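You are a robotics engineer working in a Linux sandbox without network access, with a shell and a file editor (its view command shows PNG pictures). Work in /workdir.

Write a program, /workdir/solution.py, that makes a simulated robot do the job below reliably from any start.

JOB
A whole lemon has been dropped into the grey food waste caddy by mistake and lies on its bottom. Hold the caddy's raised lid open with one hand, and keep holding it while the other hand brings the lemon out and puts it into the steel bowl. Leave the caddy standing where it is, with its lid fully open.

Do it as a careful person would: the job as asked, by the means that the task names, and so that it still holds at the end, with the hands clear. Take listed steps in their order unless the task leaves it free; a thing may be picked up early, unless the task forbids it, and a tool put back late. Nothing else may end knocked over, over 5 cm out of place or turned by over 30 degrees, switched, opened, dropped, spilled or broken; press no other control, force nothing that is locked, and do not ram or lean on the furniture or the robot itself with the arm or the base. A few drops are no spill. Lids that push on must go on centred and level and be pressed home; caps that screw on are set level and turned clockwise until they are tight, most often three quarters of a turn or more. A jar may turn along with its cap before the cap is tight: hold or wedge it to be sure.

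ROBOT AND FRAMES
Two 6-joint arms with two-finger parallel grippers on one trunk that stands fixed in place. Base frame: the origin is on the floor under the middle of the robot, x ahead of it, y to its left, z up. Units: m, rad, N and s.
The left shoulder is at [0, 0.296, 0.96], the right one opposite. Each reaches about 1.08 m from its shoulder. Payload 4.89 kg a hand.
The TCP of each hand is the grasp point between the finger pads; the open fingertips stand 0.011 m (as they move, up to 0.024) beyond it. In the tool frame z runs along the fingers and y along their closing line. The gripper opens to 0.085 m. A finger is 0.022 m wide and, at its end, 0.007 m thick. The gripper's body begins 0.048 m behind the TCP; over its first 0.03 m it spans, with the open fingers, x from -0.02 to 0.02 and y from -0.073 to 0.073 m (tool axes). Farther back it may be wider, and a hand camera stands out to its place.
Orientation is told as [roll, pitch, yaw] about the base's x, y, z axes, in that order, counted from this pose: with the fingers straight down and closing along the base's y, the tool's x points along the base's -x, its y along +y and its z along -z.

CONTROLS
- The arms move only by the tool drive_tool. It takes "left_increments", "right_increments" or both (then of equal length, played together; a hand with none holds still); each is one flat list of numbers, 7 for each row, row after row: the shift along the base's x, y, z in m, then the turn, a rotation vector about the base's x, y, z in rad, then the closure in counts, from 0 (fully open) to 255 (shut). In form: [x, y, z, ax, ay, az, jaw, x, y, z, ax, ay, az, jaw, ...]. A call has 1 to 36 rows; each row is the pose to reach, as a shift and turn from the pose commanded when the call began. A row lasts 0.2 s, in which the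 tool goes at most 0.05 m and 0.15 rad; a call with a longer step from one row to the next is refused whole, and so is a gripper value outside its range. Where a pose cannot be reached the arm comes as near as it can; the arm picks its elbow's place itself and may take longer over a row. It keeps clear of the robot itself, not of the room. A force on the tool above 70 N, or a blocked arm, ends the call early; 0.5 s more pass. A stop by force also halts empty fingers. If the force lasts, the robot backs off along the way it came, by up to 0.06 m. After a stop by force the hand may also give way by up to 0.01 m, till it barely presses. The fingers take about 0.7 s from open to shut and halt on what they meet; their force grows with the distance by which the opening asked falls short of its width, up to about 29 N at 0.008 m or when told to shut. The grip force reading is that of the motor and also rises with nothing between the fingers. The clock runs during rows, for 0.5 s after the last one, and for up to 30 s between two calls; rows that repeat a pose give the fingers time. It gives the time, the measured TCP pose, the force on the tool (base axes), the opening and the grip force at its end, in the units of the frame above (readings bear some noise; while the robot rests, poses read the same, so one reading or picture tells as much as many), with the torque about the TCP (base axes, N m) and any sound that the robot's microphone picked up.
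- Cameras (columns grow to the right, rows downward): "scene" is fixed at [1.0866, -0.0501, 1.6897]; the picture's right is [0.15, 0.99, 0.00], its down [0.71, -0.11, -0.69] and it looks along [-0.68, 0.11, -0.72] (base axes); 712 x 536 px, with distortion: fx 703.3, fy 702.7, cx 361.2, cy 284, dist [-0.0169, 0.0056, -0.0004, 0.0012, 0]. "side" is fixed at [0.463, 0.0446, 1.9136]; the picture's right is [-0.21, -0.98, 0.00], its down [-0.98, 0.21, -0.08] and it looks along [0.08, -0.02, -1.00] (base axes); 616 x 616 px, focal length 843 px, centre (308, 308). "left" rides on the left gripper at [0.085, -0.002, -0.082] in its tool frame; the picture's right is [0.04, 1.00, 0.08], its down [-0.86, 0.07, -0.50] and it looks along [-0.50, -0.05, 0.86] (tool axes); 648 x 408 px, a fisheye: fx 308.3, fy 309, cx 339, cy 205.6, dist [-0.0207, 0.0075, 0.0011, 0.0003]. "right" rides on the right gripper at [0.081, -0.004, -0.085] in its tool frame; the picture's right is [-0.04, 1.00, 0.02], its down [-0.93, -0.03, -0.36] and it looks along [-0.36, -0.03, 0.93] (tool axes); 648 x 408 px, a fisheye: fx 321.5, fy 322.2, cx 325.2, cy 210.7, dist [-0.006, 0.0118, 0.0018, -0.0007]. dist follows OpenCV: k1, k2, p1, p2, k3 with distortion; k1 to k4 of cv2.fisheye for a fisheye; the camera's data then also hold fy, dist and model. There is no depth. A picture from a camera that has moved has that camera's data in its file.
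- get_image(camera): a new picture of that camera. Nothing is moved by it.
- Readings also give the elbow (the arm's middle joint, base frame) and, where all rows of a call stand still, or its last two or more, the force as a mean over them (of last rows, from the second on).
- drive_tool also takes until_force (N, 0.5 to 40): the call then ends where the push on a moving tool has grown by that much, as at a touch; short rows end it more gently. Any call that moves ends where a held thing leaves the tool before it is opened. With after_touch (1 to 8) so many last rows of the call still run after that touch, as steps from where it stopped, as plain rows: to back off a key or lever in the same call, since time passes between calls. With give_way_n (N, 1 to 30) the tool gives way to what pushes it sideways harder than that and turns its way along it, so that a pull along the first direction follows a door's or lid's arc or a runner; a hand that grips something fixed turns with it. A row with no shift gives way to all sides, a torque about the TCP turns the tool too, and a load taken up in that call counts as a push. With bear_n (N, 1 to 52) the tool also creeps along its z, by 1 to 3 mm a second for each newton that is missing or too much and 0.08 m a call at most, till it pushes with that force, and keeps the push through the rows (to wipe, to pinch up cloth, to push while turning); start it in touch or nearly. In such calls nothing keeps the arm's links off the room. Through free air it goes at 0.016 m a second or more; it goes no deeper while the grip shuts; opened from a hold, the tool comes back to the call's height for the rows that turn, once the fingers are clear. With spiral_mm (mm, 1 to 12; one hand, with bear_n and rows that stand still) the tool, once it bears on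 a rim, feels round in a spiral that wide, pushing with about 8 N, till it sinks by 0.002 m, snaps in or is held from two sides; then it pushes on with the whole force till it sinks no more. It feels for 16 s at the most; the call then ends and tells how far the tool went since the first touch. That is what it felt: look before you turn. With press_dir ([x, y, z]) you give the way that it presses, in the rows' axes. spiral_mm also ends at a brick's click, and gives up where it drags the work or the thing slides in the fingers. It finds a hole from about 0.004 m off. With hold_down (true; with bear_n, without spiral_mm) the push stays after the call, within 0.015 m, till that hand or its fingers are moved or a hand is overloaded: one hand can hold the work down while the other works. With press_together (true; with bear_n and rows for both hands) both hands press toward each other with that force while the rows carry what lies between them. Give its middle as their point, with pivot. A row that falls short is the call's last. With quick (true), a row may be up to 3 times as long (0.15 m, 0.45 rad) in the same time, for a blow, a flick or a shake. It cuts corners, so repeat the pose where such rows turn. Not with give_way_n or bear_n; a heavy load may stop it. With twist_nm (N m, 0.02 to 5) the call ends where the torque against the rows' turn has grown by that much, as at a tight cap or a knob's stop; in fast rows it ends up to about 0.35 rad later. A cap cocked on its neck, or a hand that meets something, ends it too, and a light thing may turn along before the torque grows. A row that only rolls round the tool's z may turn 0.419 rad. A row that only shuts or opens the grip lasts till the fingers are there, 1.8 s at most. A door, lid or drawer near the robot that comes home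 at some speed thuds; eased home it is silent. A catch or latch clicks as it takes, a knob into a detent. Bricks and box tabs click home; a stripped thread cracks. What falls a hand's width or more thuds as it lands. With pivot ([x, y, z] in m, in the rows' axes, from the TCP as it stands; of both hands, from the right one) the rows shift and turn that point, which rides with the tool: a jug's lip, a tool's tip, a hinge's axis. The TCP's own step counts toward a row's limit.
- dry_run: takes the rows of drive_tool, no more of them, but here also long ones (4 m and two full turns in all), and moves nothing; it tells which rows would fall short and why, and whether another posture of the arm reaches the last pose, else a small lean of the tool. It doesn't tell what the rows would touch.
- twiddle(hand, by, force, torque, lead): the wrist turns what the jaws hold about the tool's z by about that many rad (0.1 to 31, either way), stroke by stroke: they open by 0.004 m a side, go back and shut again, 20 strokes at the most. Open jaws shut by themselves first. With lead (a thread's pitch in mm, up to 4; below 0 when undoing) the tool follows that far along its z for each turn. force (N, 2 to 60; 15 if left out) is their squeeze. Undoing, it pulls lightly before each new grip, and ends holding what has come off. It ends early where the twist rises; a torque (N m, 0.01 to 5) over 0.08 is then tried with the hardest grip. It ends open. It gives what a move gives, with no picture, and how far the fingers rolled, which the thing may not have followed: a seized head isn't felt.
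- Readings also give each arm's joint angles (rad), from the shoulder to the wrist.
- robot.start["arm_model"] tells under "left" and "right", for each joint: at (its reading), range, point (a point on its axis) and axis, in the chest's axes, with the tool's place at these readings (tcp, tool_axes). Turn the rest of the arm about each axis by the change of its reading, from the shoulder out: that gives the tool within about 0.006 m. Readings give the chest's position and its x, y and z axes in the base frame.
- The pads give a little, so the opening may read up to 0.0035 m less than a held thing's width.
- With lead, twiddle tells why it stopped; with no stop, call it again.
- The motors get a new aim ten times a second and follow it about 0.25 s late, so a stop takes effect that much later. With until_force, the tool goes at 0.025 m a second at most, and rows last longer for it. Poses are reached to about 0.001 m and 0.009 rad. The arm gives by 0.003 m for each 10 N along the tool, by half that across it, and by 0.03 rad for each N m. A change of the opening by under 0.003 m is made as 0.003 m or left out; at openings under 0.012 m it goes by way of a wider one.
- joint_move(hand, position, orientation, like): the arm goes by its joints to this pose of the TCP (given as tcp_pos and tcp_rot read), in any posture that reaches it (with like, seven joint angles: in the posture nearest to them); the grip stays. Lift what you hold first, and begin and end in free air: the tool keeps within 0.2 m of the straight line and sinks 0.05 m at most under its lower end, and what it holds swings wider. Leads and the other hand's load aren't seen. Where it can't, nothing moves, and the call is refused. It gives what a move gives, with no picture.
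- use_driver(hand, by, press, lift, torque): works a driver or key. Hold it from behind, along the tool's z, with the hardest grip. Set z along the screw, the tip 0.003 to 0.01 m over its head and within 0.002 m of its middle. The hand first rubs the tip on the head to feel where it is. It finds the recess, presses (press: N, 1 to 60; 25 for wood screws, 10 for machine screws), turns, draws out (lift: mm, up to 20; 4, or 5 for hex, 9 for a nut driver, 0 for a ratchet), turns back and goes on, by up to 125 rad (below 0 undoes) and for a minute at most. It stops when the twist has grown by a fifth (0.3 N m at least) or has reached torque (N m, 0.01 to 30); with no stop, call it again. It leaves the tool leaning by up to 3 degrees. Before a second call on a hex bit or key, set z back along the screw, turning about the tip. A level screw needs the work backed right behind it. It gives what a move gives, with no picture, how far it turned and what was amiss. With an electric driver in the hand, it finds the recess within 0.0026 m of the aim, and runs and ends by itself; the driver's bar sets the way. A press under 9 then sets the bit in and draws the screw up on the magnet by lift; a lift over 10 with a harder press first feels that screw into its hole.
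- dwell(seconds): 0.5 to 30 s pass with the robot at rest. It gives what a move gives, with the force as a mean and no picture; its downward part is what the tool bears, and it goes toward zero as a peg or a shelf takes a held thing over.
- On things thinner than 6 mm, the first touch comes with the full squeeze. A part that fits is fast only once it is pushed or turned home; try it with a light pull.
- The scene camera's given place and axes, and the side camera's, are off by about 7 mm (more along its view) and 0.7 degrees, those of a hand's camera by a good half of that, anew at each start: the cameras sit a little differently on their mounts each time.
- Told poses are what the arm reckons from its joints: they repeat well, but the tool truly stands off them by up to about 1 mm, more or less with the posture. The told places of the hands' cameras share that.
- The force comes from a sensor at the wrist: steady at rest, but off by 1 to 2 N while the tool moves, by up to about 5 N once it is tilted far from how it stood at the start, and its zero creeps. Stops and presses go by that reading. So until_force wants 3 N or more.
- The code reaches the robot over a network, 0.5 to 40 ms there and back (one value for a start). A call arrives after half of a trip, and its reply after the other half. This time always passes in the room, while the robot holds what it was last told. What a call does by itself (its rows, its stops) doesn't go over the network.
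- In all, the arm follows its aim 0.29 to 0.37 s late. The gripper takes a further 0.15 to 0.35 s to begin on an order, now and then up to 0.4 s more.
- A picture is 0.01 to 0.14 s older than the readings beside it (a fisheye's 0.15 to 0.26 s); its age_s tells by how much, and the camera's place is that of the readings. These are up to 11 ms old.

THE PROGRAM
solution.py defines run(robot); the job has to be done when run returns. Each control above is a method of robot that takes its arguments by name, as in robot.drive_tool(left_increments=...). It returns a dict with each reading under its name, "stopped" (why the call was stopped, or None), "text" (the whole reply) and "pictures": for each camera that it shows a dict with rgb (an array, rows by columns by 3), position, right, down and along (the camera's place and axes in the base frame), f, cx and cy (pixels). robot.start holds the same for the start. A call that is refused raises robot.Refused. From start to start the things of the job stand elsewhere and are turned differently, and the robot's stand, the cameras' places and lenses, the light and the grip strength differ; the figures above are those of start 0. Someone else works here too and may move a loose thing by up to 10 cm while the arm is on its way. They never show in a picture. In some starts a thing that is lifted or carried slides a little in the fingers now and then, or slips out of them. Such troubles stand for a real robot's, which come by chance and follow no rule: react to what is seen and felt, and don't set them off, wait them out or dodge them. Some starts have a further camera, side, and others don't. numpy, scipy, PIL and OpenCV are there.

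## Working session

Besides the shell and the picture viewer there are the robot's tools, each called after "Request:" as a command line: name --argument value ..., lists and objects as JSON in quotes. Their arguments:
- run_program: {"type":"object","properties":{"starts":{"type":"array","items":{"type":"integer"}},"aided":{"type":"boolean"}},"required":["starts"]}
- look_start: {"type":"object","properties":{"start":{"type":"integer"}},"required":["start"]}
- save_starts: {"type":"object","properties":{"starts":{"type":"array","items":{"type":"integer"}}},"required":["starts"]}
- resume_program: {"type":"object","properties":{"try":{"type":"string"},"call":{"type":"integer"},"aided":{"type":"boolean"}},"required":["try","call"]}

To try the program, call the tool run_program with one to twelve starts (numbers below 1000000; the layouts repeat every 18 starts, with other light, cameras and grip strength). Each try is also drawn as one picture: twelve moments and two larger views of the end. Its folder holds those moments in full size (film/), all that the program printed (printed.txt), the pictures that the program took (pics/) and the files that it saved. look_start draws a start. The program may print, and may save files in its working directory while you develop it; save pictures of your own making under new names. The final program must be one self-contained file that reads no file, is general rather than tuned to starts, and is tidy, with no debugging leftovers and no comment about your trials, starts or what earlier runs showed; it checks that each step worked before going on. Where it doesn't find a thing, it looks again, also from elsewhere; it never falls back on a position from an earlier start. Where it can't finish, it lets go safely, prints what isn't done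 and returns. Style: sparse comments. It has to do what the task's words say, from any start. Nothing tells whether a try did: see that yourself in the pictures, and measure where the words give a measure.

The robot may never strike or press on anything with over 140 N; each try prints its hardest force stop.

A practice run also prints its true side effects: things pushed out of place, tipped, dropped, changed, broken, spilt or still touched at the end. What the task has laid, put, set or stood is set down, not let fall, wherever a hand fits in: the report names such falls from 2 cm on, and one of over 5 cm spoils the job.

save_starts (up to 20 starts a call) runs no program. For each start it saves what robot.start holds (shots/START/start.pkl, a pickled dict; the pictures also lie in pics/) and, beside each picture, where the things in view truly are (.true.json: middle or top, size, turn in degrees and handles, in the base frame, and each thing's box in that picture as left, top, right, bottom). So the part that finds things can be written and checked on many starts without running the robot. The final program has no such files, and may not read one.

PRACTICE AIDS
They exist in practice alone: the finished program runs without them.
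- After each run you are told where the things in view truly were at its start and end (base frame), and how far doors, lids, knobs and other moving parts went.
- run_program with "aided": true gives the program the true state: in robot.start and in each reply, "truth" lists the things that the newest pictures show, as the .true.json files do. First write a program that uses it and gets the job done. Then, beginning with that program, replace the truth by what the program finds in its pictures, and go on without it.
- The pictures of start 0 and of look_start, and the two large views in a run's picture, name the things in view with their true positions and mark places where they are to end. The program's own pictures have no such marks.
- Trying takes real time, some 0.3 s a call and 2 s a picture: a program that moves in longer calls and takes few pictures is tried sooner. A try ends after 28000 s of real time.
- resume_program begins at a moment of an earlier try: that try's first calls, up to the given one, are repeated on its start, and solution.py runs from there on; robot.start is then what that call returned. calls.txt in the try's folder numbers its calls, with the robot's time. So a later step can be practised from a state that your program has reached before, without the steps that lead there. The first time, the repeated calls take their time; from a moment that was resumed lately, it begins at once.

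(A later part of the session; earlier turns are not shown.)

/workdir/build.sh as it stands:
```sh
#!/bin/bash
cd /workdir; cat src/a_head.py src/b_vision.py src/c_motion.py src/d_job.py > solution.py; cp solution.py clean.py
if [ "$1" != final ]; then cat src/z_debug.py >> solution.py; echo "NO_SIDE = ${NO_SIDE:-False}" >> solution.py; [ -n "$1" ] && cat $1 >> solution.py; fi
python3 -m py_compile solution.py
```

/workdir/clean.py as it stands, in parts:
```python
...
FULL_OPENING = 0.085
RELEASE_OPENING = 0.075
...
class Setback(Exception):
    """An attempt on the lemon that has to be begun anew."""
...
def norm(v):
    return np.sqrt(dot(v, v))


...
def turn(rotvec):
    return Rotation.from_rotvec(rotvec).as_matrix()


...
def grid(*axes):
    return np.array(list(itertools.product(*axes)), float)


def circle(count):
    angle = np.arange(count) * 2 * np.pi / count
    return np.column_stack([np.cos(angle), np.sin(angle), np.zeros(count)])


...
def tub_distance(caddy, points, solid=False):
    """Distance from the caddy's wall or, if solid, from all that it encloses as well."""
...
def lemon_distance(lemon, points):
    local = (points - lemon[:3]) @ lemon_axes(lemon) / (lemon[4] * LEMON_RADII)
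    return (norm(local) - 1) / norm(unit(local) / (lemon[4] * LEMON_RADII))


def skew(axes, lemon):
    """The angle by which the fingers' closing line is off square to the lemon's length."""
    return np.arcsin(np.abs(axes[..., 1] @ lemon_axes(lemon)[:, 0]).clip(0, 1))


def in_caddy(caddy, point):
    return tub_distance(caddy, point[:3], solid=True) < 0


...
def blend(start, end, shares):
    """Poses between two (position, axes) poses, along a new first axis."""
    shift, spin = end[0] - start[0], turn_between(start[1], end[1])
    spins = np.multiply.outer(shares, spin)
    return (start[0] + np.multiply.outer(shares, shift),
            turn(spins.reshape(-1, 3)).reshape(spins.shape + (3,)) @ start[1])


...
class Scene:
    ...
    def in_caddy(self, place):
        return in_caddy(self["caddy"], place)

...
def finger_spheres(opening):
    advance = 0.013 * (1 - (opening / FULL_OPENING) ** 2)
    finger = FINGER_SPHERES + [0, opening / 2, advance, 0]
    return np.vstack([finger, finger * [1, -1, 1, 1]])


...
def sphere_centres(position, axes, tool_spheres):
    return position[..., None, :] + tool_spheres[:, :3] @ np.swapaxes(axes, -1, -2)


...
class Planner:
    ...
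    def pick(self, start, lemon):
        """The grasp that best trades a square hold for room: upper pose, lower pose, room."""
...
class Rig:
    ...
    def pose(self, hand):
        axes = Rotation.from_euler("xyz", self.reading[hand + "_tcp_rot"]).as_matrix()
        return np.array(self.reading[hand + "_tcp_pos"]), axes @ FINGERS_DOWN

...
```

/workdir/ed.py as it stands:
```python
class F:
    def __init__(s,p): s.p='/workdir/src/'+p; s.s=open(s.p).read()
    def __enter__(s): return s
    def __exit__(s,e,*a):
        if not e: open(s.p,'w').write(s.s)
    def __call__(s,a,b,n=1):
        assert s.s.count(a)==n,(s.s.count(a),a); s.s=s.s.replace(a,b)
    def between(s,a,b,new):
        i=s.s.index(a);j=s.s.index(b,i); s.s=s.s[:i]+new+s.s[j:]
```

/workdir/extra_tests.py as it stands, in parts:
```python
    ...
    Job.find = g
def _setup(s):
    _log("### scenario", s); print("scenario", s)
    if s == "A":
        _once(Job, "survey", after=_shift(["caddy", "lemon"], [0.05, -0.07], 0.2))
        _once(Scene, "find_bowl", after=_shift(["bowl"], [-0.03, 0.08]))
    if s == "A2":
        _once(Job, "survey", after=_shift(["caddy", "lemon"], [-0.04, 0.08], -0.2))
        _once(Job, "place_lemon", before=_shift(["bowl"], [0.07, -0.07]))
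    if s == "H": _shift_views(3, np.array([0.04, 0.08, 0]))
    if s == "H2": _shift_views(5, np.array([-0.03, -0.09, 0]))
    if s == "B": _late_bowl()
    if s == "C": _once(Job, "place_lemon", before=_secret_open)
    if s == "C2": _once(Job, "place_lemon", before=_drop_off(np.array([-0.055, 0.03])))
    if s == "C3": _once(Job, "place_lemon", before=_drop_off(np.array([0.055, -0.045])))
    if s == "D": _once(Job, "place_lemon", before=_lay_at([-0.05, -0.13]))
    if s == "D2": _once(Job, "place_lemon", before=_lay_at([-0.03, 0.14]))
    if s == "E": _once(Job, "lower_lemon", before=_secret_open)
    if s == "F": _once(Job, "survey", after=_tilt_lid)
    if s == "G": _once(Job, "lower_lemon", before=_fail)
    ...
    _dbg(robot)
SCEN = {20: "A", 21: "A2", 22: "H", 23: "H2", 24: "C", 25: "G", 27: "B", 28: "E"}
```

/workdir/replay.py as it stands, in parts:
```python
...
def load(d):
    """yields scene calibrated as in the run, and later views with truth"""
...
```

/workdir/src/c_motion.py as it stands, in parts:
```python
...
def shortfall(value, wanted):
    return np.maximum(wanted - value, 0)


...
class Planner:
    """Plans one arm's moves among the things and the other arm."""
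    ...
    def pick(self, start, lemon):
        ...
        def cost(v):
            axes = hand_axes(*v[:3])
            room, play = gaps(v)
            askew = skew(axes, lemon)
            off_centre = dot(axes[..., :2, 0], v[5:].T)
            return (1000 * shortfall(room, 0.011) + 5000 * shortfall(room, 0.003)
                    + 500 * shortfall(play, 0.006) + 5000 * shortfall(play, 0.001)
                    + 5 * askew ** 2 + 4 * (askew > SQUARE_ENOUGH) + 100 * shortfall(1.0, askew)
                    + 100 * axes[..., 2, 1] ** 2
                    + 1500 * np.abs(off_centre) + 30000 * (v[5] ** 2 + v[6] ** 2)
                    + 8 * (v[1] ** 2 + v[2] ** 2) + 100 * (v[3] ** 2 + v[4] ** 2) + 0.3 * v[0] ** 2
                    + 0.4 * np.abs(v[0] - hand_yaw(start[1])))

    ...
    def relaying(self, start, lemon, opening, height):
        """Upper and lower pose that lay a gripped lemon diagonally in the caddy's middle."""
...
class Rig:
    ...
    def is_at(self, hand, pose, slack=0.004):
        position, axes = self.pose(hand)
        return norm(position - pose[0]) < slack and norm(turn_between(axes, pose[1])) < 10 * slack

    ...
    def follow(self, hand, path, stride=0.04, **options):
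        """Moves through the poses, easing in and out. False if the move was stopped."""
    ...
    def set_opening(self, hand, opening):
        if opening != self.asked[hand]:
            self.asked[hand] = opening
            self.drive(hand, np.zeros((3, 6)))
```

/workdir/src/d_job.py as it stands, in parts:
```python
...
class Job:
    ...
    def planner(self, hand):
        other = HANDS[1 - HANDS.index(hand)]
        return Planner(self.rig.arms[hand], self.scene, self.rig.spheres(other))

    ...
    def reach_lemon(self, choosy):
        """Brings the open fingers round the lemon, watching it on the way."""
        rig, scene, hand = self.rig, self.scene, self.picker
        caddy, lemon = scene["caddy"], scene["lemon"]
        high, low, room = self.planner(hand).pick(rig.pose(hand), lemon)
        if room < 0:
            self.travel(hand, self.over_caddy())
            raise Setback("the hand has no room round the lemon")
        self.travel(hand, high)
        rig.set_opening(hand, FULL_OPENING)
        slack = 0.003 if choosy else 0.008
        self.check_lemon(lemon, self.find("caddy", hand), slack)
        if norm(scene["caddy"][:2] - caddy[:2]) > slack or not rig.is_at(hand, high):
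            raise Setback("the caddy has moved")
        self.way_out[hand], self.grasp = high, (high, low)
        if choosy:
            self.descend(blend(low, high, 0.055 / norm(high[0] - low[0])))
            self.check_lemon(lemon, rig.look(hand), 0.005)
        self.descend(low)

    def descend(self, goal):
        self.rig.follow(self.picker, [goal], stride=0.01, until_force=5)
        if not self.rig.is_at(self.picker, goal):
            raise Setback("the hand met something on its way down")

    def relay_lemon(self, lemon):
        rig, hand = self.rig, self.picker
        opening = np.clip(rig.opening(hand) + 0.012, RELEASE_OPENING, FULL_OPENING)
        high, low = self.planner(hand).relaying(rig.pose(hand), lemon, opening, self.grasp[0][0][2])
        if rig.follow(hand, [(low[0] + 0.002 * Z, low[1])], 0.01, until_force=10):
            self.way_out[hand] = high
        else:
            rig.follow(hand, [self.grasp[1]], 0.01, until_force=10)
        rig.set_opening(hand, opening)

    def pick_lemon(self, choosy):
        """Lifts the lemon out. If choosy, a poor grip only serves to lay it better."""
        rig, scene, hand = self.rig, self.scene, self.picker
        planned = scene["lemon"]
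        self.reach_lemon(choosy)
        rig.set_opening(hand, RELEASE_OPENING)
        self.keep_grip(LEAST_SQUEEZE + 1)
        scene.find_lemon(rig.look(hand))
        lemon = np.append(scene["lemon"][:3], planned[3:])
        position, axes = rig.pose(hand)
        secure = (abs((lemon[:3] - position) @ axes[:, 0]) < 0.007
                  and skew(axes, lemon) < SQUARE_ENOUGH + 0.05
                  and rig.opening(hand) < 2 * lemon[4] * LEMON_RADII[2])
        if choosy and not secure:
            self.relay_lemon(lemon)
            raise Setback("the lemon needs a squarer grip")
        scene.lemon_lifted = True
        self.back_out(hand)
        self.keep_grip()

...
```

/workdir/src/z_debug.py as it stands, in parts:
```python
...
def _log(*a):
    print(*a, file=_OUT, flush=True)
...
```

Request:
run_program --starts '[20,21,22,23,24,25,27,28]' --aided true

```text
start 20: the program ran to its end; ended at 183 s after 82 calls; force stops 0; side effects: none; picture: runs/033_start20/film.png
truly, at the start (base frame, m): food waste caddy lid middle [0.678, -0.018, 1.142], turned to 108.0 degrees (shut 0.0, open 108.0); lemon middle [0.674, -0.158, 0.875], turned -92.0 degrees; steel scraps bowl middle [0.627, 0.228, 0.878], turned 107.0 degrees
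truly, at the end (base frame, m): food waste caddy lid middle [0.678, -0.015, 1.142], turned to 108.0 degrees (shut 0.0, open 108.0); lemon middle [0.644, 0.21, 0.876], turned -56.0 degrees; steel scraps bowl middle [0.628, 0.228, 0.878], turned 106.0 degrees
truly, parts that move: food waste caddy lid turns from 0 (shut) to 108 (open) degrees: 108 at the start, 107.4 to 108 on the way, 108 at the end; food waste caddy handle turns from -94 (shut) to 94 (open) degrees: -94 at the start, -94 to -94 on the way, -94 at the end
scenario A

start 21: the program ran to its end; ended at 161 s after 76 calls; force stops 0; side effects: none; picture: runs/033_start21/film.png
truly, at the start (base frame, m): food waste caddy lid middle [0.678, 0.02, 1.146], turned to 108.0 degrees (shut 0.0, open 108.0); lemon middle [0.692, -0.119, 0.878], turned -84.0 degrees; steel scraps bowl middle [0.578, 0.211, 0.882], turned 101.0 degrees; food waste caddy handle middle [0.682, -0.019, 1.011], turned to -94.0 degrees (shut -94.0, open 94.0)
truly, at the end (base frame, m): food waste caddy lid middle [0.678, 0.023, 1.146], turned to 108.0 degrees (shut 0.0, open 108.0); lemon middle [0.598, 0.214, 0.878], turned -61.0 degrees; steel scraps bowl middle [0.578, 0.211, 0.882], turned 101.0 degrees; food waste caddy handle middle [0.682, -0.016, 1.011], turned to -94.0 degrees (shut -94.0, open 94.0)
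truly, parts that move: food waste caddy lid turns from 0 (shut) to 108 (open) degrees: 108 at the start, 107.7 to 108 on the way, 108 at the end; food waste caddy handle turns from -94 (shut) to 94 (open) degrees: -94 at the start, -94 to -94 on the way, -94 at the end
scenario A2

start 22: the program ran to its end; ended at 179 s after 77 calls; force stops 0; side effects: none; picture: runs/033_start22/film.png
truly, at the start (base frame, m): food waste caddy lid middle [0.609, 0.044, 1.105], turned to 108.0 degrees (shut 0.0, open 108.0); lemon middle [0.624, -0.082, 0.866], turned -83.0 degrees; steel scraps bowl middle [0.566, 0.397, 0.869], turned 21.0 degrees; food waste caddy handle middle [0.614, 0.009, 0.983], turned to -94.0 degrees (shut -94.0, open 94.0); food waste caddy middle [0.624, -0.082, 0.925], turned 7.0 degrees
truly, at the end (base frame, m): food waste caddy lid middle [0.609, 0.046, 1.105], turned to 108.0 degrees (shut 0.0, open 108.0); lemon middle [0.571, 0.406, 0.866], turned 23.0 degrees; steel scraps bowl middle [0.566, 0.397, 0.869], turned 21.0 degrees; food waste caddy handle middle [0.613, 0.011, 0.983], turned to -94.0 degrees (shut -94.0, open 94.0); food waste caddy middle [0.623, -0.08, 0.925], turned 6.0 degrees
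truly, parts that move: food waste caddy lid turns from 0 (shut) to 108 (open) degrees: 108 at the start, 107.6 to 108 on the way, 108 at the end; food waste caddy handle turns from -94 (shut) to 94 (open) degrees: -94 at the start, -94 to -94 on the way, -94 at the end
scenario H

start 23: the program ran to its end; ended at 176 s after 83 calls; force stops 0; side effects: none; picture: runs/033_start23/film.png
truly, at the start (base frame, m): food waste caddy lid middle [0.654, -0.101, 1.131], turned to 108.0 degrees (shut 0.0, open 108.0); lemon middle [0.639, -0.233, 0.879], turned -97.0 degrees; steel scraps bowl middle [0.627, 0.126, 0.883], turned -88.0 degrees; food waste caddy handle middle [0.65, -0.138, 1.003], turned to -94.0 degrees (shut -94.0, open 94.0); food waste caddy middle [0.639, -0.233, 0.943], turned -7.0 degrees
truly, at the end (base frame, m): food waste caddy lid middle [0.654, -0.098, 1.131], turned to 108.0 degrees (shut 0.0, open 108.0); lemon middle [0.64, 0.118, 0.88], turned -45.0 degrees; steel scraps bowl middle [0.627, 0.126, 0.883], turned -88.0 degrees; food waste caddy handle middle [0.65, -0.135, 1.003], turned to -94.0 degrees (shut -94.0, open 94.0); food waste caddy middle [0.638, -0.23, 0.943], turned -7.0 degrees
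truly, parts that move: food waste caddy lid turns from 0 (shut) to 108 (open) degrees: 108 at the start, 107.5 to 108 on the way, 108 at the end; food waste caddy handle turns from -94 (shut) to 94 (open) degrees: -94 at the start, -94 to -94 on the way, -94 at the end
scenario H2

start 24: the program ran to its end; ended at 334 s after 135 calls; force stops 0; side effects: lemon was dropped, not set down; picture: runs/033_start24/film.png
truly, at the start (base frame, m): food waste caddy lid middle [0.636, -0.087, 1.103], turned to 108.0 degrees (shut 0.0, open 108.0); lemon middle [0.625, -0.211, 0.87], turned -95.0 degrees; steel scraps bowl middle [0.585, 0.098, 0.873], turned -168.0 degrees; food waste caddy handle middle [0.633, -0.122, 0.983], turned to -94.0 degrees (shut -94.0, open 94.0); food waste caddy middle [0.625, -0.211, 0.927], turned -5.0 degrees
truly, at the end (base frame, m): food waste caddy lid middle [0.636, -0.086, 1.103], turned to 108.0 degrees (shut 0.0, open 108.0); lemon middle [0.58, -0.165, 0.87], turned -127.0 degrees; steel scraps bowl middle [0.585, 0.098, 0.873], turned -168.0 degrees; food waste caddy handle middle [0.633, -0.12, 0.983], turned to -94.0 degrees (shut -94.0, open 94.0); food waste caddy middle [0.625, -0.209, 0.927], turned -5.0 degrees
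truly, parts that move: food waste caddy lid turns from 0 (shut) to 108 (open) degrees: 108 at the start, 107.8 to 108 on the way, 108 at the end; food waste caddy handle turns from -94 (shut) to 94 (open) degrees: -94 at the start, -94 to -94 on the way, -94 at the end
scenario C
Looking again: the lemon has moved
Looking again: the lemon is not in the fingers
Looking again: the hand has no room round the lemon
Looking again: the hand has no room round the lemon
Looking again: the hand has no room round the lemon
Looking again: the hand has no room round the lemon
Looking again: the hand has no room round the lemon
Looking again: the hand has no room round the lemon
Looking again: the hand has no room round the lemon
Looking again: the hand has no room round the lemon
Looking again: the hand has no room round the lemon
Looking again: the hand has no room round the lemon
Stopped: the lemon could not be brought over
Not done: the lemon is not in the bowl; the lid is not confirmed fully open

start 25: the program ran to its end; ended at 177 s after 66 calls; force stops 0; side effects: none; picture: runs/033_start25/film.png
truly, at the start (base frame, m): food waste caddy lid middle [0.647, 0.009, 1.14], turned to 108.0 degrees (shut 0.0, open 108.0); lemon middle [0.649, -0.13, 0.875], turned -89.0 degrees; steel scraps bowl middle [0.574, 0.372, 0.878], turned -11.0 degrees; food waste caddy handle middle [0.647, -0.03, 1.006], turned to -94.0 degrees (shut -94.0, open 94.0); food waste caddy middle [0.649, -0.13, 0.943], turned 1.0 degrees
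truly, at the end (base frame, m): food waste caddy lid middle [0.647, 0.011, 1.14], turned to 108.0 degrees (shut 0.0, open 108.0); lemon middle [0.636, -0.135, 0.875], turned -84.0 degrees; steel scraps bowl middle [0.574, 0.372, 0.878], turned -11.0 degrees; food waste caddy handle middle [0.647, -0.028, 1.006], turned to -94.0 degrees (shut -94.0, open 94.0); food waste caddy middle [0.649, -0.128, 0.943], turned 1.0 degrees
truly, parts that move: food waste caddy lid turns from 0 (shut) to 108 (open) degrees: 108 at the start, 107.9 to 108 on the way, 108 at the end; food waste caddy handle turns from -94 (shut) to 94 (open) degrees: -94 at the start, -94 to -94 on the way, -94 at the end
scenario G
Looking again: the lemon has moved
Stopped: staged
Not done: the lemon is not in the bowl; the lid is not confirmed fully open

start 27: the program ran to its end; ended at 155 s after 70 calls; force stops 0; side effects: none; picture: runs/033_start27/film.png
truly, at the start (base frame, m): food waste caddy lid middle [0.651, -0.094, 1.141], turned to 108.0 degrees (shut 0.0, open 108.0); lemon middle [0.637, -0.234, 0.872], turned -96.0 degrees; steel scraps bowl middle [0.663, 0.179, 0.875], turned -62.0 degrees; food waste caddy handle middle [0.647, -0.134, 1.005], turned to -94.0 degrees (shut -94.0, open 94.0); food waste caddy middle [0.637, -0.234, 0.941], turned -6.0 degrees
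truly, at the end (base frame, m): food waste caddy lid middle [0.651, -0.091, 1.141], turned to 108.0 degrees (shut 0.0, open 108.0); lemon middle [0.674, 0.217, 0.871], turned -52.0 degrees; steel scraps bowl middle [0.663, 0.199, 0.875], turned -69.0 degrees; food waste caddy handle middle [0.648, -0.13, 1.005], turned to -94.0 degrees (shut -94.0, open 94.0); food waste caddy middle [0.637, -0.231, 0.941], turned -6.0 degrees
truly, parts that move: food waste caddy lid turns from 0 (shut) to 108 (open) degrees: 108 at the start, 107.3 to 108 on the way, 108 at the end; food waste caddy handle turns from -94 (shut) to 94 (open) degrees: -94 at the start, -94 to -94 on the way, -94 at the end
scenario B

start 28: the program ran to its end; ended at 198 s after 79 calls; force stops 0; side effects: none; picture: runs/033_start28/film.png
truly, at the start (base frame, m): food waste caddy lid middle [0.616, -0.133, 1.101], turned to 108.0 degrees (shut 0.0, open 108.0); lemon middle [0.604, -0.257, 0.866], turned -96.0 degrees; steel scraps bowl middle [0.592, 0.238, 0.869], turned 141.0 degrees; food waste caddy handle middle [0.612, -0.168, 0.98], turned to -94.0 degrees (shut -94.0, open 94.0); food waste caddy middle [0.604, -0.257, 0.923], turned -6.0 degrees
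truly, at the end (base frame, m): food waste caddy lid middle [0.616, -0.131, 1.101], turned to 108.0 degrees (shut 0.0, open 108.0); lemon middle [0.622, 0.243, 0.865], turned 167.0 degrees; steel scraps bowl middle [0.593, 0.236, 0.869], turned 142.0 degrees; food waste caddy handle middle [0.612, -0.166, 0.98], turned to -94.0 degrees (shut -94.0, open 94.0); food waste caddy middle [0.603, -0.256, 0.923], turned -6.0 degrees
truly, parts that move: food waste caddy lid turns from 0 (shut) to 108 (open) degrees: 108 at the start, 107.7 to 108 on the way, 108 at the end; food waste caddy handle turns from -94 (shut) to 94 (open) degrees: -94 at the start, -94 to -94 on the way, -94 at the end
scenario E
Looking again: the lemon has moved
Looking again: the lemon is not in the fingers
```

```bash
cd /workdir && grep "pick \|settle.*lemon" runs/033_start24/log.txt | tail -5 | cut -c1-200; cat > corner_test.py <<'EOF'
import os; os.environ['OMP_NUM_THREADS']='1'; os.environ['OPENBLAS_NUM_THREADS']='1'
from replay import *
from multiprocessing import Pool
np.set_printoptions(precision=3,suppress=True)
def one(a):
    d,seed,n=a; job,out=load(d); sc=job.scene; rng=np.random.default_rng(seed); res=[]
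    job.rig.reading=[o[5] for o in out if o[5]['left_gripper_force']>5][0]
    c=sc['caddy']; ring=S.circle(40)*[.039,.029,0]
    for k in range(n):
        yaw=rng.uniform(0,np.pi); a=rng.uniform(0,6.283); P=S.grid(np.arange(-.07,.07,.002),np.arange(-.07,.07,.002),[S.LEMON_REST])+c[:3]
        ok=S.tub_distance(c,P[:,None]+ring@S.turn(yaw*S.Z).T).min(1)>0; P=P[ok]
        p=P[(P@[np.cos(a),np.sin(a),0]).argmax()]
        if k%3==2: p=P[(P@[np.cos(a),np.sin(a),0]-3*abs((P-c[:3])@[-np.sin(a),np.cos(a),0])).argmax()]
        lem=np.array([*p,yaw,1]); t=time.process_time()
        high,low,room=job.planner('right').pick(job.rig.pose('right'),lem)
        f=S.finger_spheres(.085); tips=S.sphere_centres(*S.blend(high,low,np.linspace(.85,1,5)),f); pl=(S.lemon_distance(lem,tips)-f[:,3]).min(0); h=len(f)//2
        e=S.Rotation.from_matrix(low[1]@S.FINGERS_DOWN).as_euler('xyz',degrees=True).round()
        res.append(f"{d[4:]} at {(p-c[:3])[:2]} yaw {np.degrees(yaw):.0f} room {room*1000:.1f} play {pl[:h].min()*1000:.0f},{pl[h:].min()*1000:.0f} skew {S.skew(low[1],lem):.2f} R {e} off {((low[0]-p)@low[1])[:2]} {time.process_time()-t:.0f}s")
    return '\n'.join(res)
if __name__=='__main__':
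    with Pool(2) as p:
        for s in p.imap(one,[('019_start24',1,15),('019_start26',2,15)]): print(s,flush=True)
EOF
./build.sh; python3 corner_test.py
```

```text
  settle 0.1s -> True lemon [0.579, -0.168, 0.8696, 3.8169, 1.014] right:0.92
  pick 13.3s -> (([0.595, -0.1745, 1.081] R[28, 4, 42]) ([0.5877, -0.1778, 0.8696] R[28, 4, 42]) -0.0001) 
  settle 0.1s -> True lemon [0.5787, -0.1677, 0.8696, 3.8133, 1.014] right:0.92
  pick 14.1s -> (([0.5891, -0.1934, 1.081] R[29, 4, 41]) ([0.5874, -0.1777, 0.8696] R[29, 4, 41]) -0.0003) 
  settle 0.1s -> True lemon [0.5788, -0.1678, 0.8696, 3.8184, 1.014] right:0.92
start24 at [ 0.05  -0.036] yaw 92 room 3.0 play 12,6 skew 0.83 R [ -4. -22. -38.] off [0.018 0.006] 16s
start24 at [ 0.042 -0.042] yaw 26 room 1.0 play 15,1 skew 0.33 R [-27.   3.  45.] off [-0.001  0.011] 13s
start24 at [-0.048  0.026] yaw 56 room 3.0 play 1,16 skew 0.48 R [21. 11. 31.] off [ 0.    -0.009] 14s
start24 at [-0.04   0.042] yaw 149 room 3.0 play 17,1 skew 0.65 R [-13.  31. -76.] off [-0.008  0.01 ] 13s
start24 at [0.054 0.026] yaw 99 room 3.0 play 4,13 skew 1.00 R [   6.   22. -137.] off [-0.019 -0.003] 14s
start24 at [-0.048 -0.012] yaw 136 room 3.0 play 20,4 skew 0.03 R [-14.  11. -45.] off [-0.     0.009] 14s
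start24 at [ 0.048 -0.036] yaw 59 room 1.5 play 16,0 skew 0.42 R [-26.  -3.  34.] off [0.003 0.011] 15s
start24 at [-0.048  0.034] yaw 55 room 1.5 play 1,17 skew 0.41 R [25.  8. 32.] off [-0.001 -0.01 ] 15s
start24 at [-0.042  0.03 ] yaw 24 room 3.0 play 17,4 skew 0.15 R [ -20.   -2. -146.] off [-0.     0.009] 13s
start24 at [-0.044  0.04 ] yaw 37 room 1.7 play 20,1 skew 0.07 R [ -26.    1. -139.] off [-0.     0.012] 12s
start24 at [-0.04  0.04] yaw 135 room 3.0 play 18,1 skew 0.43 R [-14.  31. -78.] off [-0.005  0.011] 15s
start24 at [ 0.052 -0.006] yaw 87 room 3.0 play 1,12 skew 1.00 R [  6. -14. -36.] off [ 0.006 -0.005] 13s
start24 at [-0.038 -0.038] yaw 173 room 3.0 play 12,2 skew 1.00 R [ 9. 27. 55.] off [-0.011  0.004] 10s
start24 at [-0.048  0.036] yaw 97 room 3.0 play 16,6 skew 0.59 R [ -2.  32. -50.] off [-0.015  0.003] 13s
start24 at [ 0.046 -0.008] yaw 29 room 4.1 play 19,6 skew 0.08 R [ -5. -16.  26.] off [0.    0.007] 11s
start26 at [-0.046  0.032] yaw 47 room 2.6 play 20,1 skew 0.04 R [ -25.    0. -131.] off [0.    0.012] 16s
start26 at [0.042 0.036] yaw 147 room 2.6 play 1,20 skew 0.15 R [ 24.   3. -41.] off [-0.002 -0.012] 15s
start26 at [-0.004 -0.03 ] yaw 108 room 2.2 play 14,11 skew 0.15 R [ -0.  -8. -63.] off [0.    0.001] 16s
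start26 at [0.042 0.036] yaw 34 room 2.5 play 1,25 skew 0.02 R [ 10. -24.  31.] off [ 0.01  -0.013] 15s
start26 at [-0.044 -0.034] yaw 49 room 3.0 play 6,21 skew 0.11 R [ 8. 27. 59.] off [-0.012 -0.008] 14s
start26 at [0.022 0.03 ] yaw 101 room 3.9 play 5,18 skew 0.15 R [ 13.  22. -82.] off [ 0.    -0.007] 14s
start26 at [-0.048 -0.032] yaw 78 room 3.0 play 1,23 skew 0.42 R [ 7. 27. 57.] off [-0.013 -0.011] 16s
start26 at [-0.048 -0.032] yaw 76 room 3.0 play 1,24 skew 0.38 R [ 7. 27. 57.] off [-0.013 -0.011] 16s
start26 at [-0.018 -0.04 ] yaw 174 room 1.7 play 9,1 skew 0.98 R [-14.  -7. -63.] off [-0.     0.005] 13s
start26 at [0.048 0.032] yaw 70 room 3.0 play 2,23 skew 0.27 R [   8.   25. -122.] off [-0.013 -0.011] 16s
start26 at [-0.048 -0.03 ] yaw 62 room 3.0 play 1,26 skew 0.14 R [ 7. 27. 58.] off [-0.012 -0.012] 14s
start26 at [ 0.006 -0.038] yaw 160 room 1.6 play 10,5 skew 0.80 R [ -4. -11. -65.] off [0.    0.003] 12s
start26 at [ 0.048 -0.03 ] yaw 57 room 2.2 play 20,1 skew 0.15 R [-25.  -2.  49.] off [0.002 0.012] 13s
start26 at [-0.05 -0.03] yaw 85 room 3.0 play 2,20 skew 0.62 R [ 4. 26. 51.] off [-0.016 -0.008] 13s
start26 at [0.04  0.032] yaw 19 room 2.8 play 1,23 skew 0.26 R [ 10. -24.  30.] off [ 0.007 -0.011] 11s
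```

```bash
cd /workdir && python3 - <<'EOF'
from ed import F
with F('c_motion.py') as f:
    f('''            return (1000 * shortfall(room, 0.011) + 5000 * shortfall(room, 0.003)
''','''            return (1000 * shortfall(room, 0.011) + 5000 * shortfall(room, 0.003)
                    + 20000 * shortfall(room, 0.001)
''')
with F('d_job.py') as f:
    f('''        if room < 0:
''','''        if room < -0.002:
''')
    f.between('    def descend(self, goal):','    def pick_lemon','''    def descend(self, goal):
        rig, hand, lemon = self.rig, self.picker, self.scene["lemon"]
        rig.follow(hand, [goal], stride=0.01, until_force=5)
        if not rig.is_at(hand, goal):
            # A finger that stands on the lemon's flank can still draw it away from the wall.
            if self.scene.in_caddy(lemon) and rig.is_at(hand, self.grasp[1], 0.045):
                self.relay_lemon(lemon)
            raise Setback("the hand met something on its way down")

    def relay_lemon(self, lemon):
        rig, hand = self.rig, self.picker
        start = rig.pose(hand)
        opening = np.clip(rig.opening(hand) + 0.012, RELEASE_OPENING, FULL_OPENING)
        high, low = self.planner(hand).relaying(start, lemon, opening, self.grasp[0][0][2])
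        if rig.follow(hand, [(low[0] + 0.002 * Z, low[1])], 0.01, until_force=10):
            self.way_out[hand] = high
        else:
            rig.follow(hand, [start], 0.01, until_force=10)
        rig.set_opening(hand, opening)

''')
s=open('extra_tests.py').read()
s=s.replace('''def _setup(s):''','''def _blunt():
    f, n = Planner.pick, [0]
    def g(self, start, lemon):
        high, low, room = f(self, start, lemon); d = np.append(self.caddy[:2] - lemon[:2], 0)
        if norm(d) > 0.04 and not n[0]:
            n[0] = 1; y = low[1][:, 1] * [1, 1, 0]; d = 0.012 * y * np.sign(y @ d); _log("### blunt", d)
            return (high[0] + d, high[1]), (low[0] + d, low[1]), room
        return high, low, room
    Planner.pick = g
def _setup(s):''')
s=s.replace('''    if s == "C": ''','''    if s[0] == "R": _blunt(); s = "C" + s[1:]
    if s == "C": ''')
s=s[:s.index('SCEN = {20')]+'SCEN = {24: "C", 26: "R3", 29: "R2", 28: "R2", 108: "C", 105: "C3"}\n'
open('extra_tests.py','w').write(s)
EOF
NO_SIDE=True ./build.sh extra_tests.py
```

```text
(no output)
```

Request:
run_program --starts '[24,26,29,28,108,105]' --aided true

```text
start 24: the program ran to its end; ended at 281 s after 125 calls; force stops 0; side effects: none; picture: runs/034_start24/film.png
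truly, at the start (base frame, m): food waste caddy lid middle [0.636, -0.087, 1.103], turned to 108.0 degrees (shut 0.0, open 108.0); lemon middle [0.625, -0.211, 0.87], turned -95.0 degrees; steel scraps bowl middle [0.585, 0.098, 0.873], turned -168.0 degrees; food waste caddy handle middle [0.633, -0.122, 0.983], turned to -94.0 degrees (shut -94.0, open 94.0); food waste caddy middle [0.625, -0.211, 0.927], turned -5.0 degrees
truly, at the end (base frame, m): food waste caddy lid middle [0.636, -0.086, 1.103], turned to 108.0 degrees (shut 0.0, open 108.0); lemon middle [0.608, 0.083, 0.87], turned 142.0 degrees; steel scraps bowl middle [0.587, 0.097, 0.873], turned -168.0 degrees; food waste caddy handle middle [0.633, -0.121, 0.983], turned to -94.0 degrees (shut -94.0, open 94.0); food waste caddy middle [0.625, -0.209, 0.927], turned -5.0 degrees
truly, parts that move: food waste caddy lid turns from 0 (shut) to 108 (open) degrees: 108 at the start, 107.4 to 108 on the way, 108 at the end; food waste caddy handle turns from -94 (shut) to 94 (open) degrees: -94 at the start, -94 to -94 on the way, -94 at the end
scenario C
Looking again: the lemon is not in the fingers
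Looking again: the lemon needs a squarer grip

start 26: the program ran to its end; ended at 283 s after 123 calls; force stops 0; side effects: none; picture: runs/034_start26/film.png
truly, at the start (base frame, m): food waste caddy lid middle [0.618, -0.029, 1.104], turned to 108.0 degrees (shut 0.0, open 108.0); lemon middle [0.622, -0.15, 0.876], turned -88.0 degrees; steel scraps bowl middle [0.537, 0.156, 0.88], turned -78.0 degrees; food waste caddy handle middle [0.619, -0.063, 0.987], turned to -94.0 degrees (shut -94.0, open 94.0)
truly, at the end (base frame, m): food waste caddy lid middle [0.618, -0.025, 1.104], turned to 108.0 degrees (shut 0.0, open 108.0); lemon middle [0.559, 0.166, 0.874], turned -150.0 degrees; steel scraps bowl middle [0.538, 0.156, 0.88], turned -78.0 degrees; food waste caddy handle middle [0.62, -0.059, 0.987], turned to -94.0 degrees (shut -94.0, open 94.0)
truly, parts that move: food waste caddy lid turns from 0 (shut) to 108 (open) degrees: 108 at the start, 107.3 to 108 on the way, 108 at the end; food waste caddy handle turns from -94 (shut) to 94 (open) degrees: -94 at the start, -94 to -94 on the way, -94 at the end
scenario R3
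Looking again: the lemon has moved
Looking again: the lemon needs a squarer grip
Looking again: the lemon is not in the fingers

start 29: the program ran to its end; ended at 324 s after 141 calls; force stops 0; side effects: none; picture: runs/034_start29/film.png
truly, at the start (base frame, m): food waste caddy lid middle [0.628, -0.019, 1.113], turned to 108.0 degrees (shut 0.0, open 108.0); lemon middle [0.633, -0.15, 0.863], turned -88.0 degrees; steel scraps bowl middle [0.568, 0.227, 0.867], turned 30.0 degrees; food waste caddy handle middle [0.629, -0.055, 0.986], turned to -94.0 degrees (shut -94.0, open 94.0); food waste caddy middle [0.633, -0.15, 0.926], turned 2.0 degrees
truly, at the end (base frame, m): food waste caddy lid middle [0.627, -0.014, 1.113], turned to 108.0 degrees (shut 0.0, open 108.0); lemon middle [0.588, 0.221, 0.864], turned -178.0 degrees; steel scraps bowl middle [0.569, 0.227, 0.867], turned 30.0 degrees; food waste caddy handle middle [0.629, -0.051, 0.986], turned to -94.0 degrees (shut -94.0, open 94.0); food waste caddy middle [0.632, -0.146, 0.926], turned 2.0 degrees
truly, parts that move: food waste caddy lid turns from 0 (shut) to 108 (open) degrees: 108 at the start, 107.1 to 108 on the way, 108 at the end; food waste caddy handle turns from -94 (shut) to 94 (open) degrees: -94 at the start, -94 to -94 on the way, -94 at the end
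scenario R2
Looking again: the lemon has moved
Looking again: the lemon is not in the fingers
Looking again: the hand met something on its way down
Looking again: the lemon needs a squarer grip

start 28: the program ran to its end; ended at 300 s after 123 calls; force stops 0; side effects: none; picture: runs/034_start28/film.png
truly, at the start (base frame, m): food waste caddy lid middle [0.616, -0.133, 1.101], turned to 108.0 degrees (shut 0.0, open 108.0); lemon middle [0.604, -0.257, 0.866], turned -96.0 degrees; steel scraps bowl middle [0.592, 0.238, 0.869], turned 141.0 degrees; food waste caddy handle middle [0.612, -0.168, 0.98], turned to -94.0 degrees (shut -94.0, open 94.0); food waste caddy middle [0.604, -0.257, 0.923], turned -6.0 degrees
truly, at the end (base frame, m): food waste caddy lid middle [0.616, -0.131, 1.101], turned to 108.0 degrees (shut 0.0, open 108.0); lemon middle [0.583, 0.229, 0.866], turned -72.0 degrees; steel scraps bowl middle [0.592, 0.238, 0.869], turned 141.0 degrees; food waste caddy handle middle [0.612, -0.166, 0.98], turned to -94.0 degrees (shut -94.0, open 94.0); food waste caddy middle [0.603, -0.255, 0.923], turned -6.0 degrees
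truly, parts that move: food waste caddy lid turns from 0 (shut) to 108 (open) degrees: 108 at the start, 107.1 to 108 on the way, 108 at the end; food waste caddy handle turns from -94 (shut) to 94 (open) degrees: -94 at the start, -94 to -94 on the way, -94 at the end
scenario R2
Looking again: the lemon has moved
Looking again: the lemon is not in the fingers
Looking again: the hand met something on its way down

start 108: the program ran to its end; ended at 338 s after 142 calls; force stops 0; side effects: none; picture: runs/034_start108/film.png
truly, at the start (base frame, m): food waste caddy lid middle [0.645, -0.046, 1.098], turned to 108.0 degrees (shut 0.0, open 108.0); lemon middle [0.64, -0.167, 0.871], turned -92.0 degrees; steel scraps bowl middle [0.616, 0.217, 0.875], turned 7.0 degrees; food waste caddy handle middle [0.644, -0.08, 0.982], turned to -94.0 degrees (shut -94.0, open 94.0)
truly, at the end (base frame, m): food waste caddy lid middle [0.645, -0.044, 1.098], turned to 108.0 degrees (shut 0.0, open 108.0); lemon middle [0.64, 0.209, 0.872], turned 158.0 degrees; steel scraps bowl middle [0.617, 0.217, 0.875], turned 7.0 degrees; food waste caddy handle middle [0.643, -0.078, 0.982], turned to -94.0 degrees (shut -94.0, open 94.0)
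truly, parts that move: food waste caddy lid turns from 0 (shut) to 108 (open) degrees: 108 at the start, 107.9 to 108 on the way, 108 at the end; food waste caddy handle turns from -94 (shut) to 94 (open) degrees: -94 at the start, -94 to -94 on the way, -94 at the end
scenario C
Looking again: the lemon needs a squarer grip
Looking again: the lemon is not in the fingers
Looking again: the lemon needs a squarer grip

start 105: the program ran to its end; ended at 268 s after 127 calls; force stops 0; side effects: none; picture: runs/034_start105/film.png
truly, at the start (base frame, m): food waste caddy lid middle [0.618, -0.043, 1.107], turned to 108.0 degrees (shut 0.0, open 108.0); lemon middle [0.622, -0.169, 0.869], turned -88.0 degrees; steel scraps bowl middle [0.535, 0.267, 0.872], turned -90.0 degrees; food waste caddy handle middle [0.619, -0.078, 0.985], turned to -94.0 degrees (shut -94.0, open 94.0); food waste caddy middle [0.622, -0.169, 0.928], turned 2.0 degrees
truly, at the end (base frame, m): food waste caddy lid middle [0.618, -0.04, 1.107], turned to 108.0 degrees (shut 0.0, open 108.0); lemon middle [0.562, 0.291, 0.87], turned -136.0 degrees; steel scraps bowl middle [0.537, 0.268, 0.872], turned -90.0 degrees; food waste caddy handle middle [0.619, -0.076, 0.985], turned to -94.0 degrees (shut -94.0, open 94.0); food waste caddy middle [0.622, -0.167, 0.928], turned 2.0 degrees
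truly, parts that move: food waste caddy lid turns from 0 (shut) to 108 (open) degrees: 108 at the start, 107.6 to 108 on the way, 108 at the end; food waste caddy handle turns from -94 (shut) to 94 (open) degrees: -94 at the start, -94 to -94 on the way, -94 at the end
scenario C3
Looking again: the lemon is not in the fingers
Looking again: the lemon needs a squarer grip
```

```bash
cd /workdir && ./build.sh final && wc -l solution.py && awk 'length>100' solution.py; grep -n "open(\|pickle\|truth\|_log\|print(\|import " solution.py; grep -n "#" solution.py; md5sum solution.py; tail -12 solution.py
```

```text
1368 solution.py
2:import contextlib
3:import copy
4:import itertools
6:import cv2
7:import numpy as np
8:from scipy.ndimage import map_coordinates
9:from scipy.optimize import differential_evolution
10:from scipy.spatial.transform import Rotation
1162:    def lid_is_open(self):
1183:                if self.holds_lid() and not self.lid_is_open():
1184:                    self.swing_lid_open()
1188:    def swing_lid_open(self):
1202:            if self.lid_is_open():
1327:                print("Looking again:", setback)
1365:        print("Stopped:", failure)
1368:        print("Not done:", "; ".join(job.undone.values()))
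23:# Shapes at scale 1. A rounded rectangle is (half width, half depth, corner radius).
41:LEMON_REST = 0.033  # height of its middle over the table when it lies in the caddy or bowl
42:STRAY_REST = 0.027  # the same when it lies on the table
53:# ---------------------------------------------------------------- geometry
109:# A caddy is [x, y, z of its foot, yaw, scale, lid angle], with the hinge on its +y side.
110:# A bowl is [x, y, z of its foot, scale]; a lemon is [x, y, z of its middle, yaw, scale].
284:# ---------------------------------------------------------------- vision
698:# ---------------------------------------------------------------- arms and planning
700:# Spheres (x, y, z, radius) in the tool frame; a finger's y counts from its pad's face.
835:        # The wrist cannot pass a yaw of half a turn, so it may have to go the long way round.
1014:# ---------------------------------------------------------------- the job
1080:    # ---- looking
1147:    # ---- the lid
1206:    # ---- the lemon
1239:            # A finger that stands on the lemon's flank can still draw it away from the wall.
1330:    # ---- as a whole
16a5b85d11a620e248de5b436127812f  solution.py
            self.withdraw()


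def run(robot):
    job = Job(robot)
    try:
        job.run()
    except (Failure, robot.Refused) as failure:
        print("Stopped:", failure)
        with contextlib.suppress(Failure, robot.Refused):
            job.give_up()
        print("Not done:", "; ".join(job.undone.values()))
```

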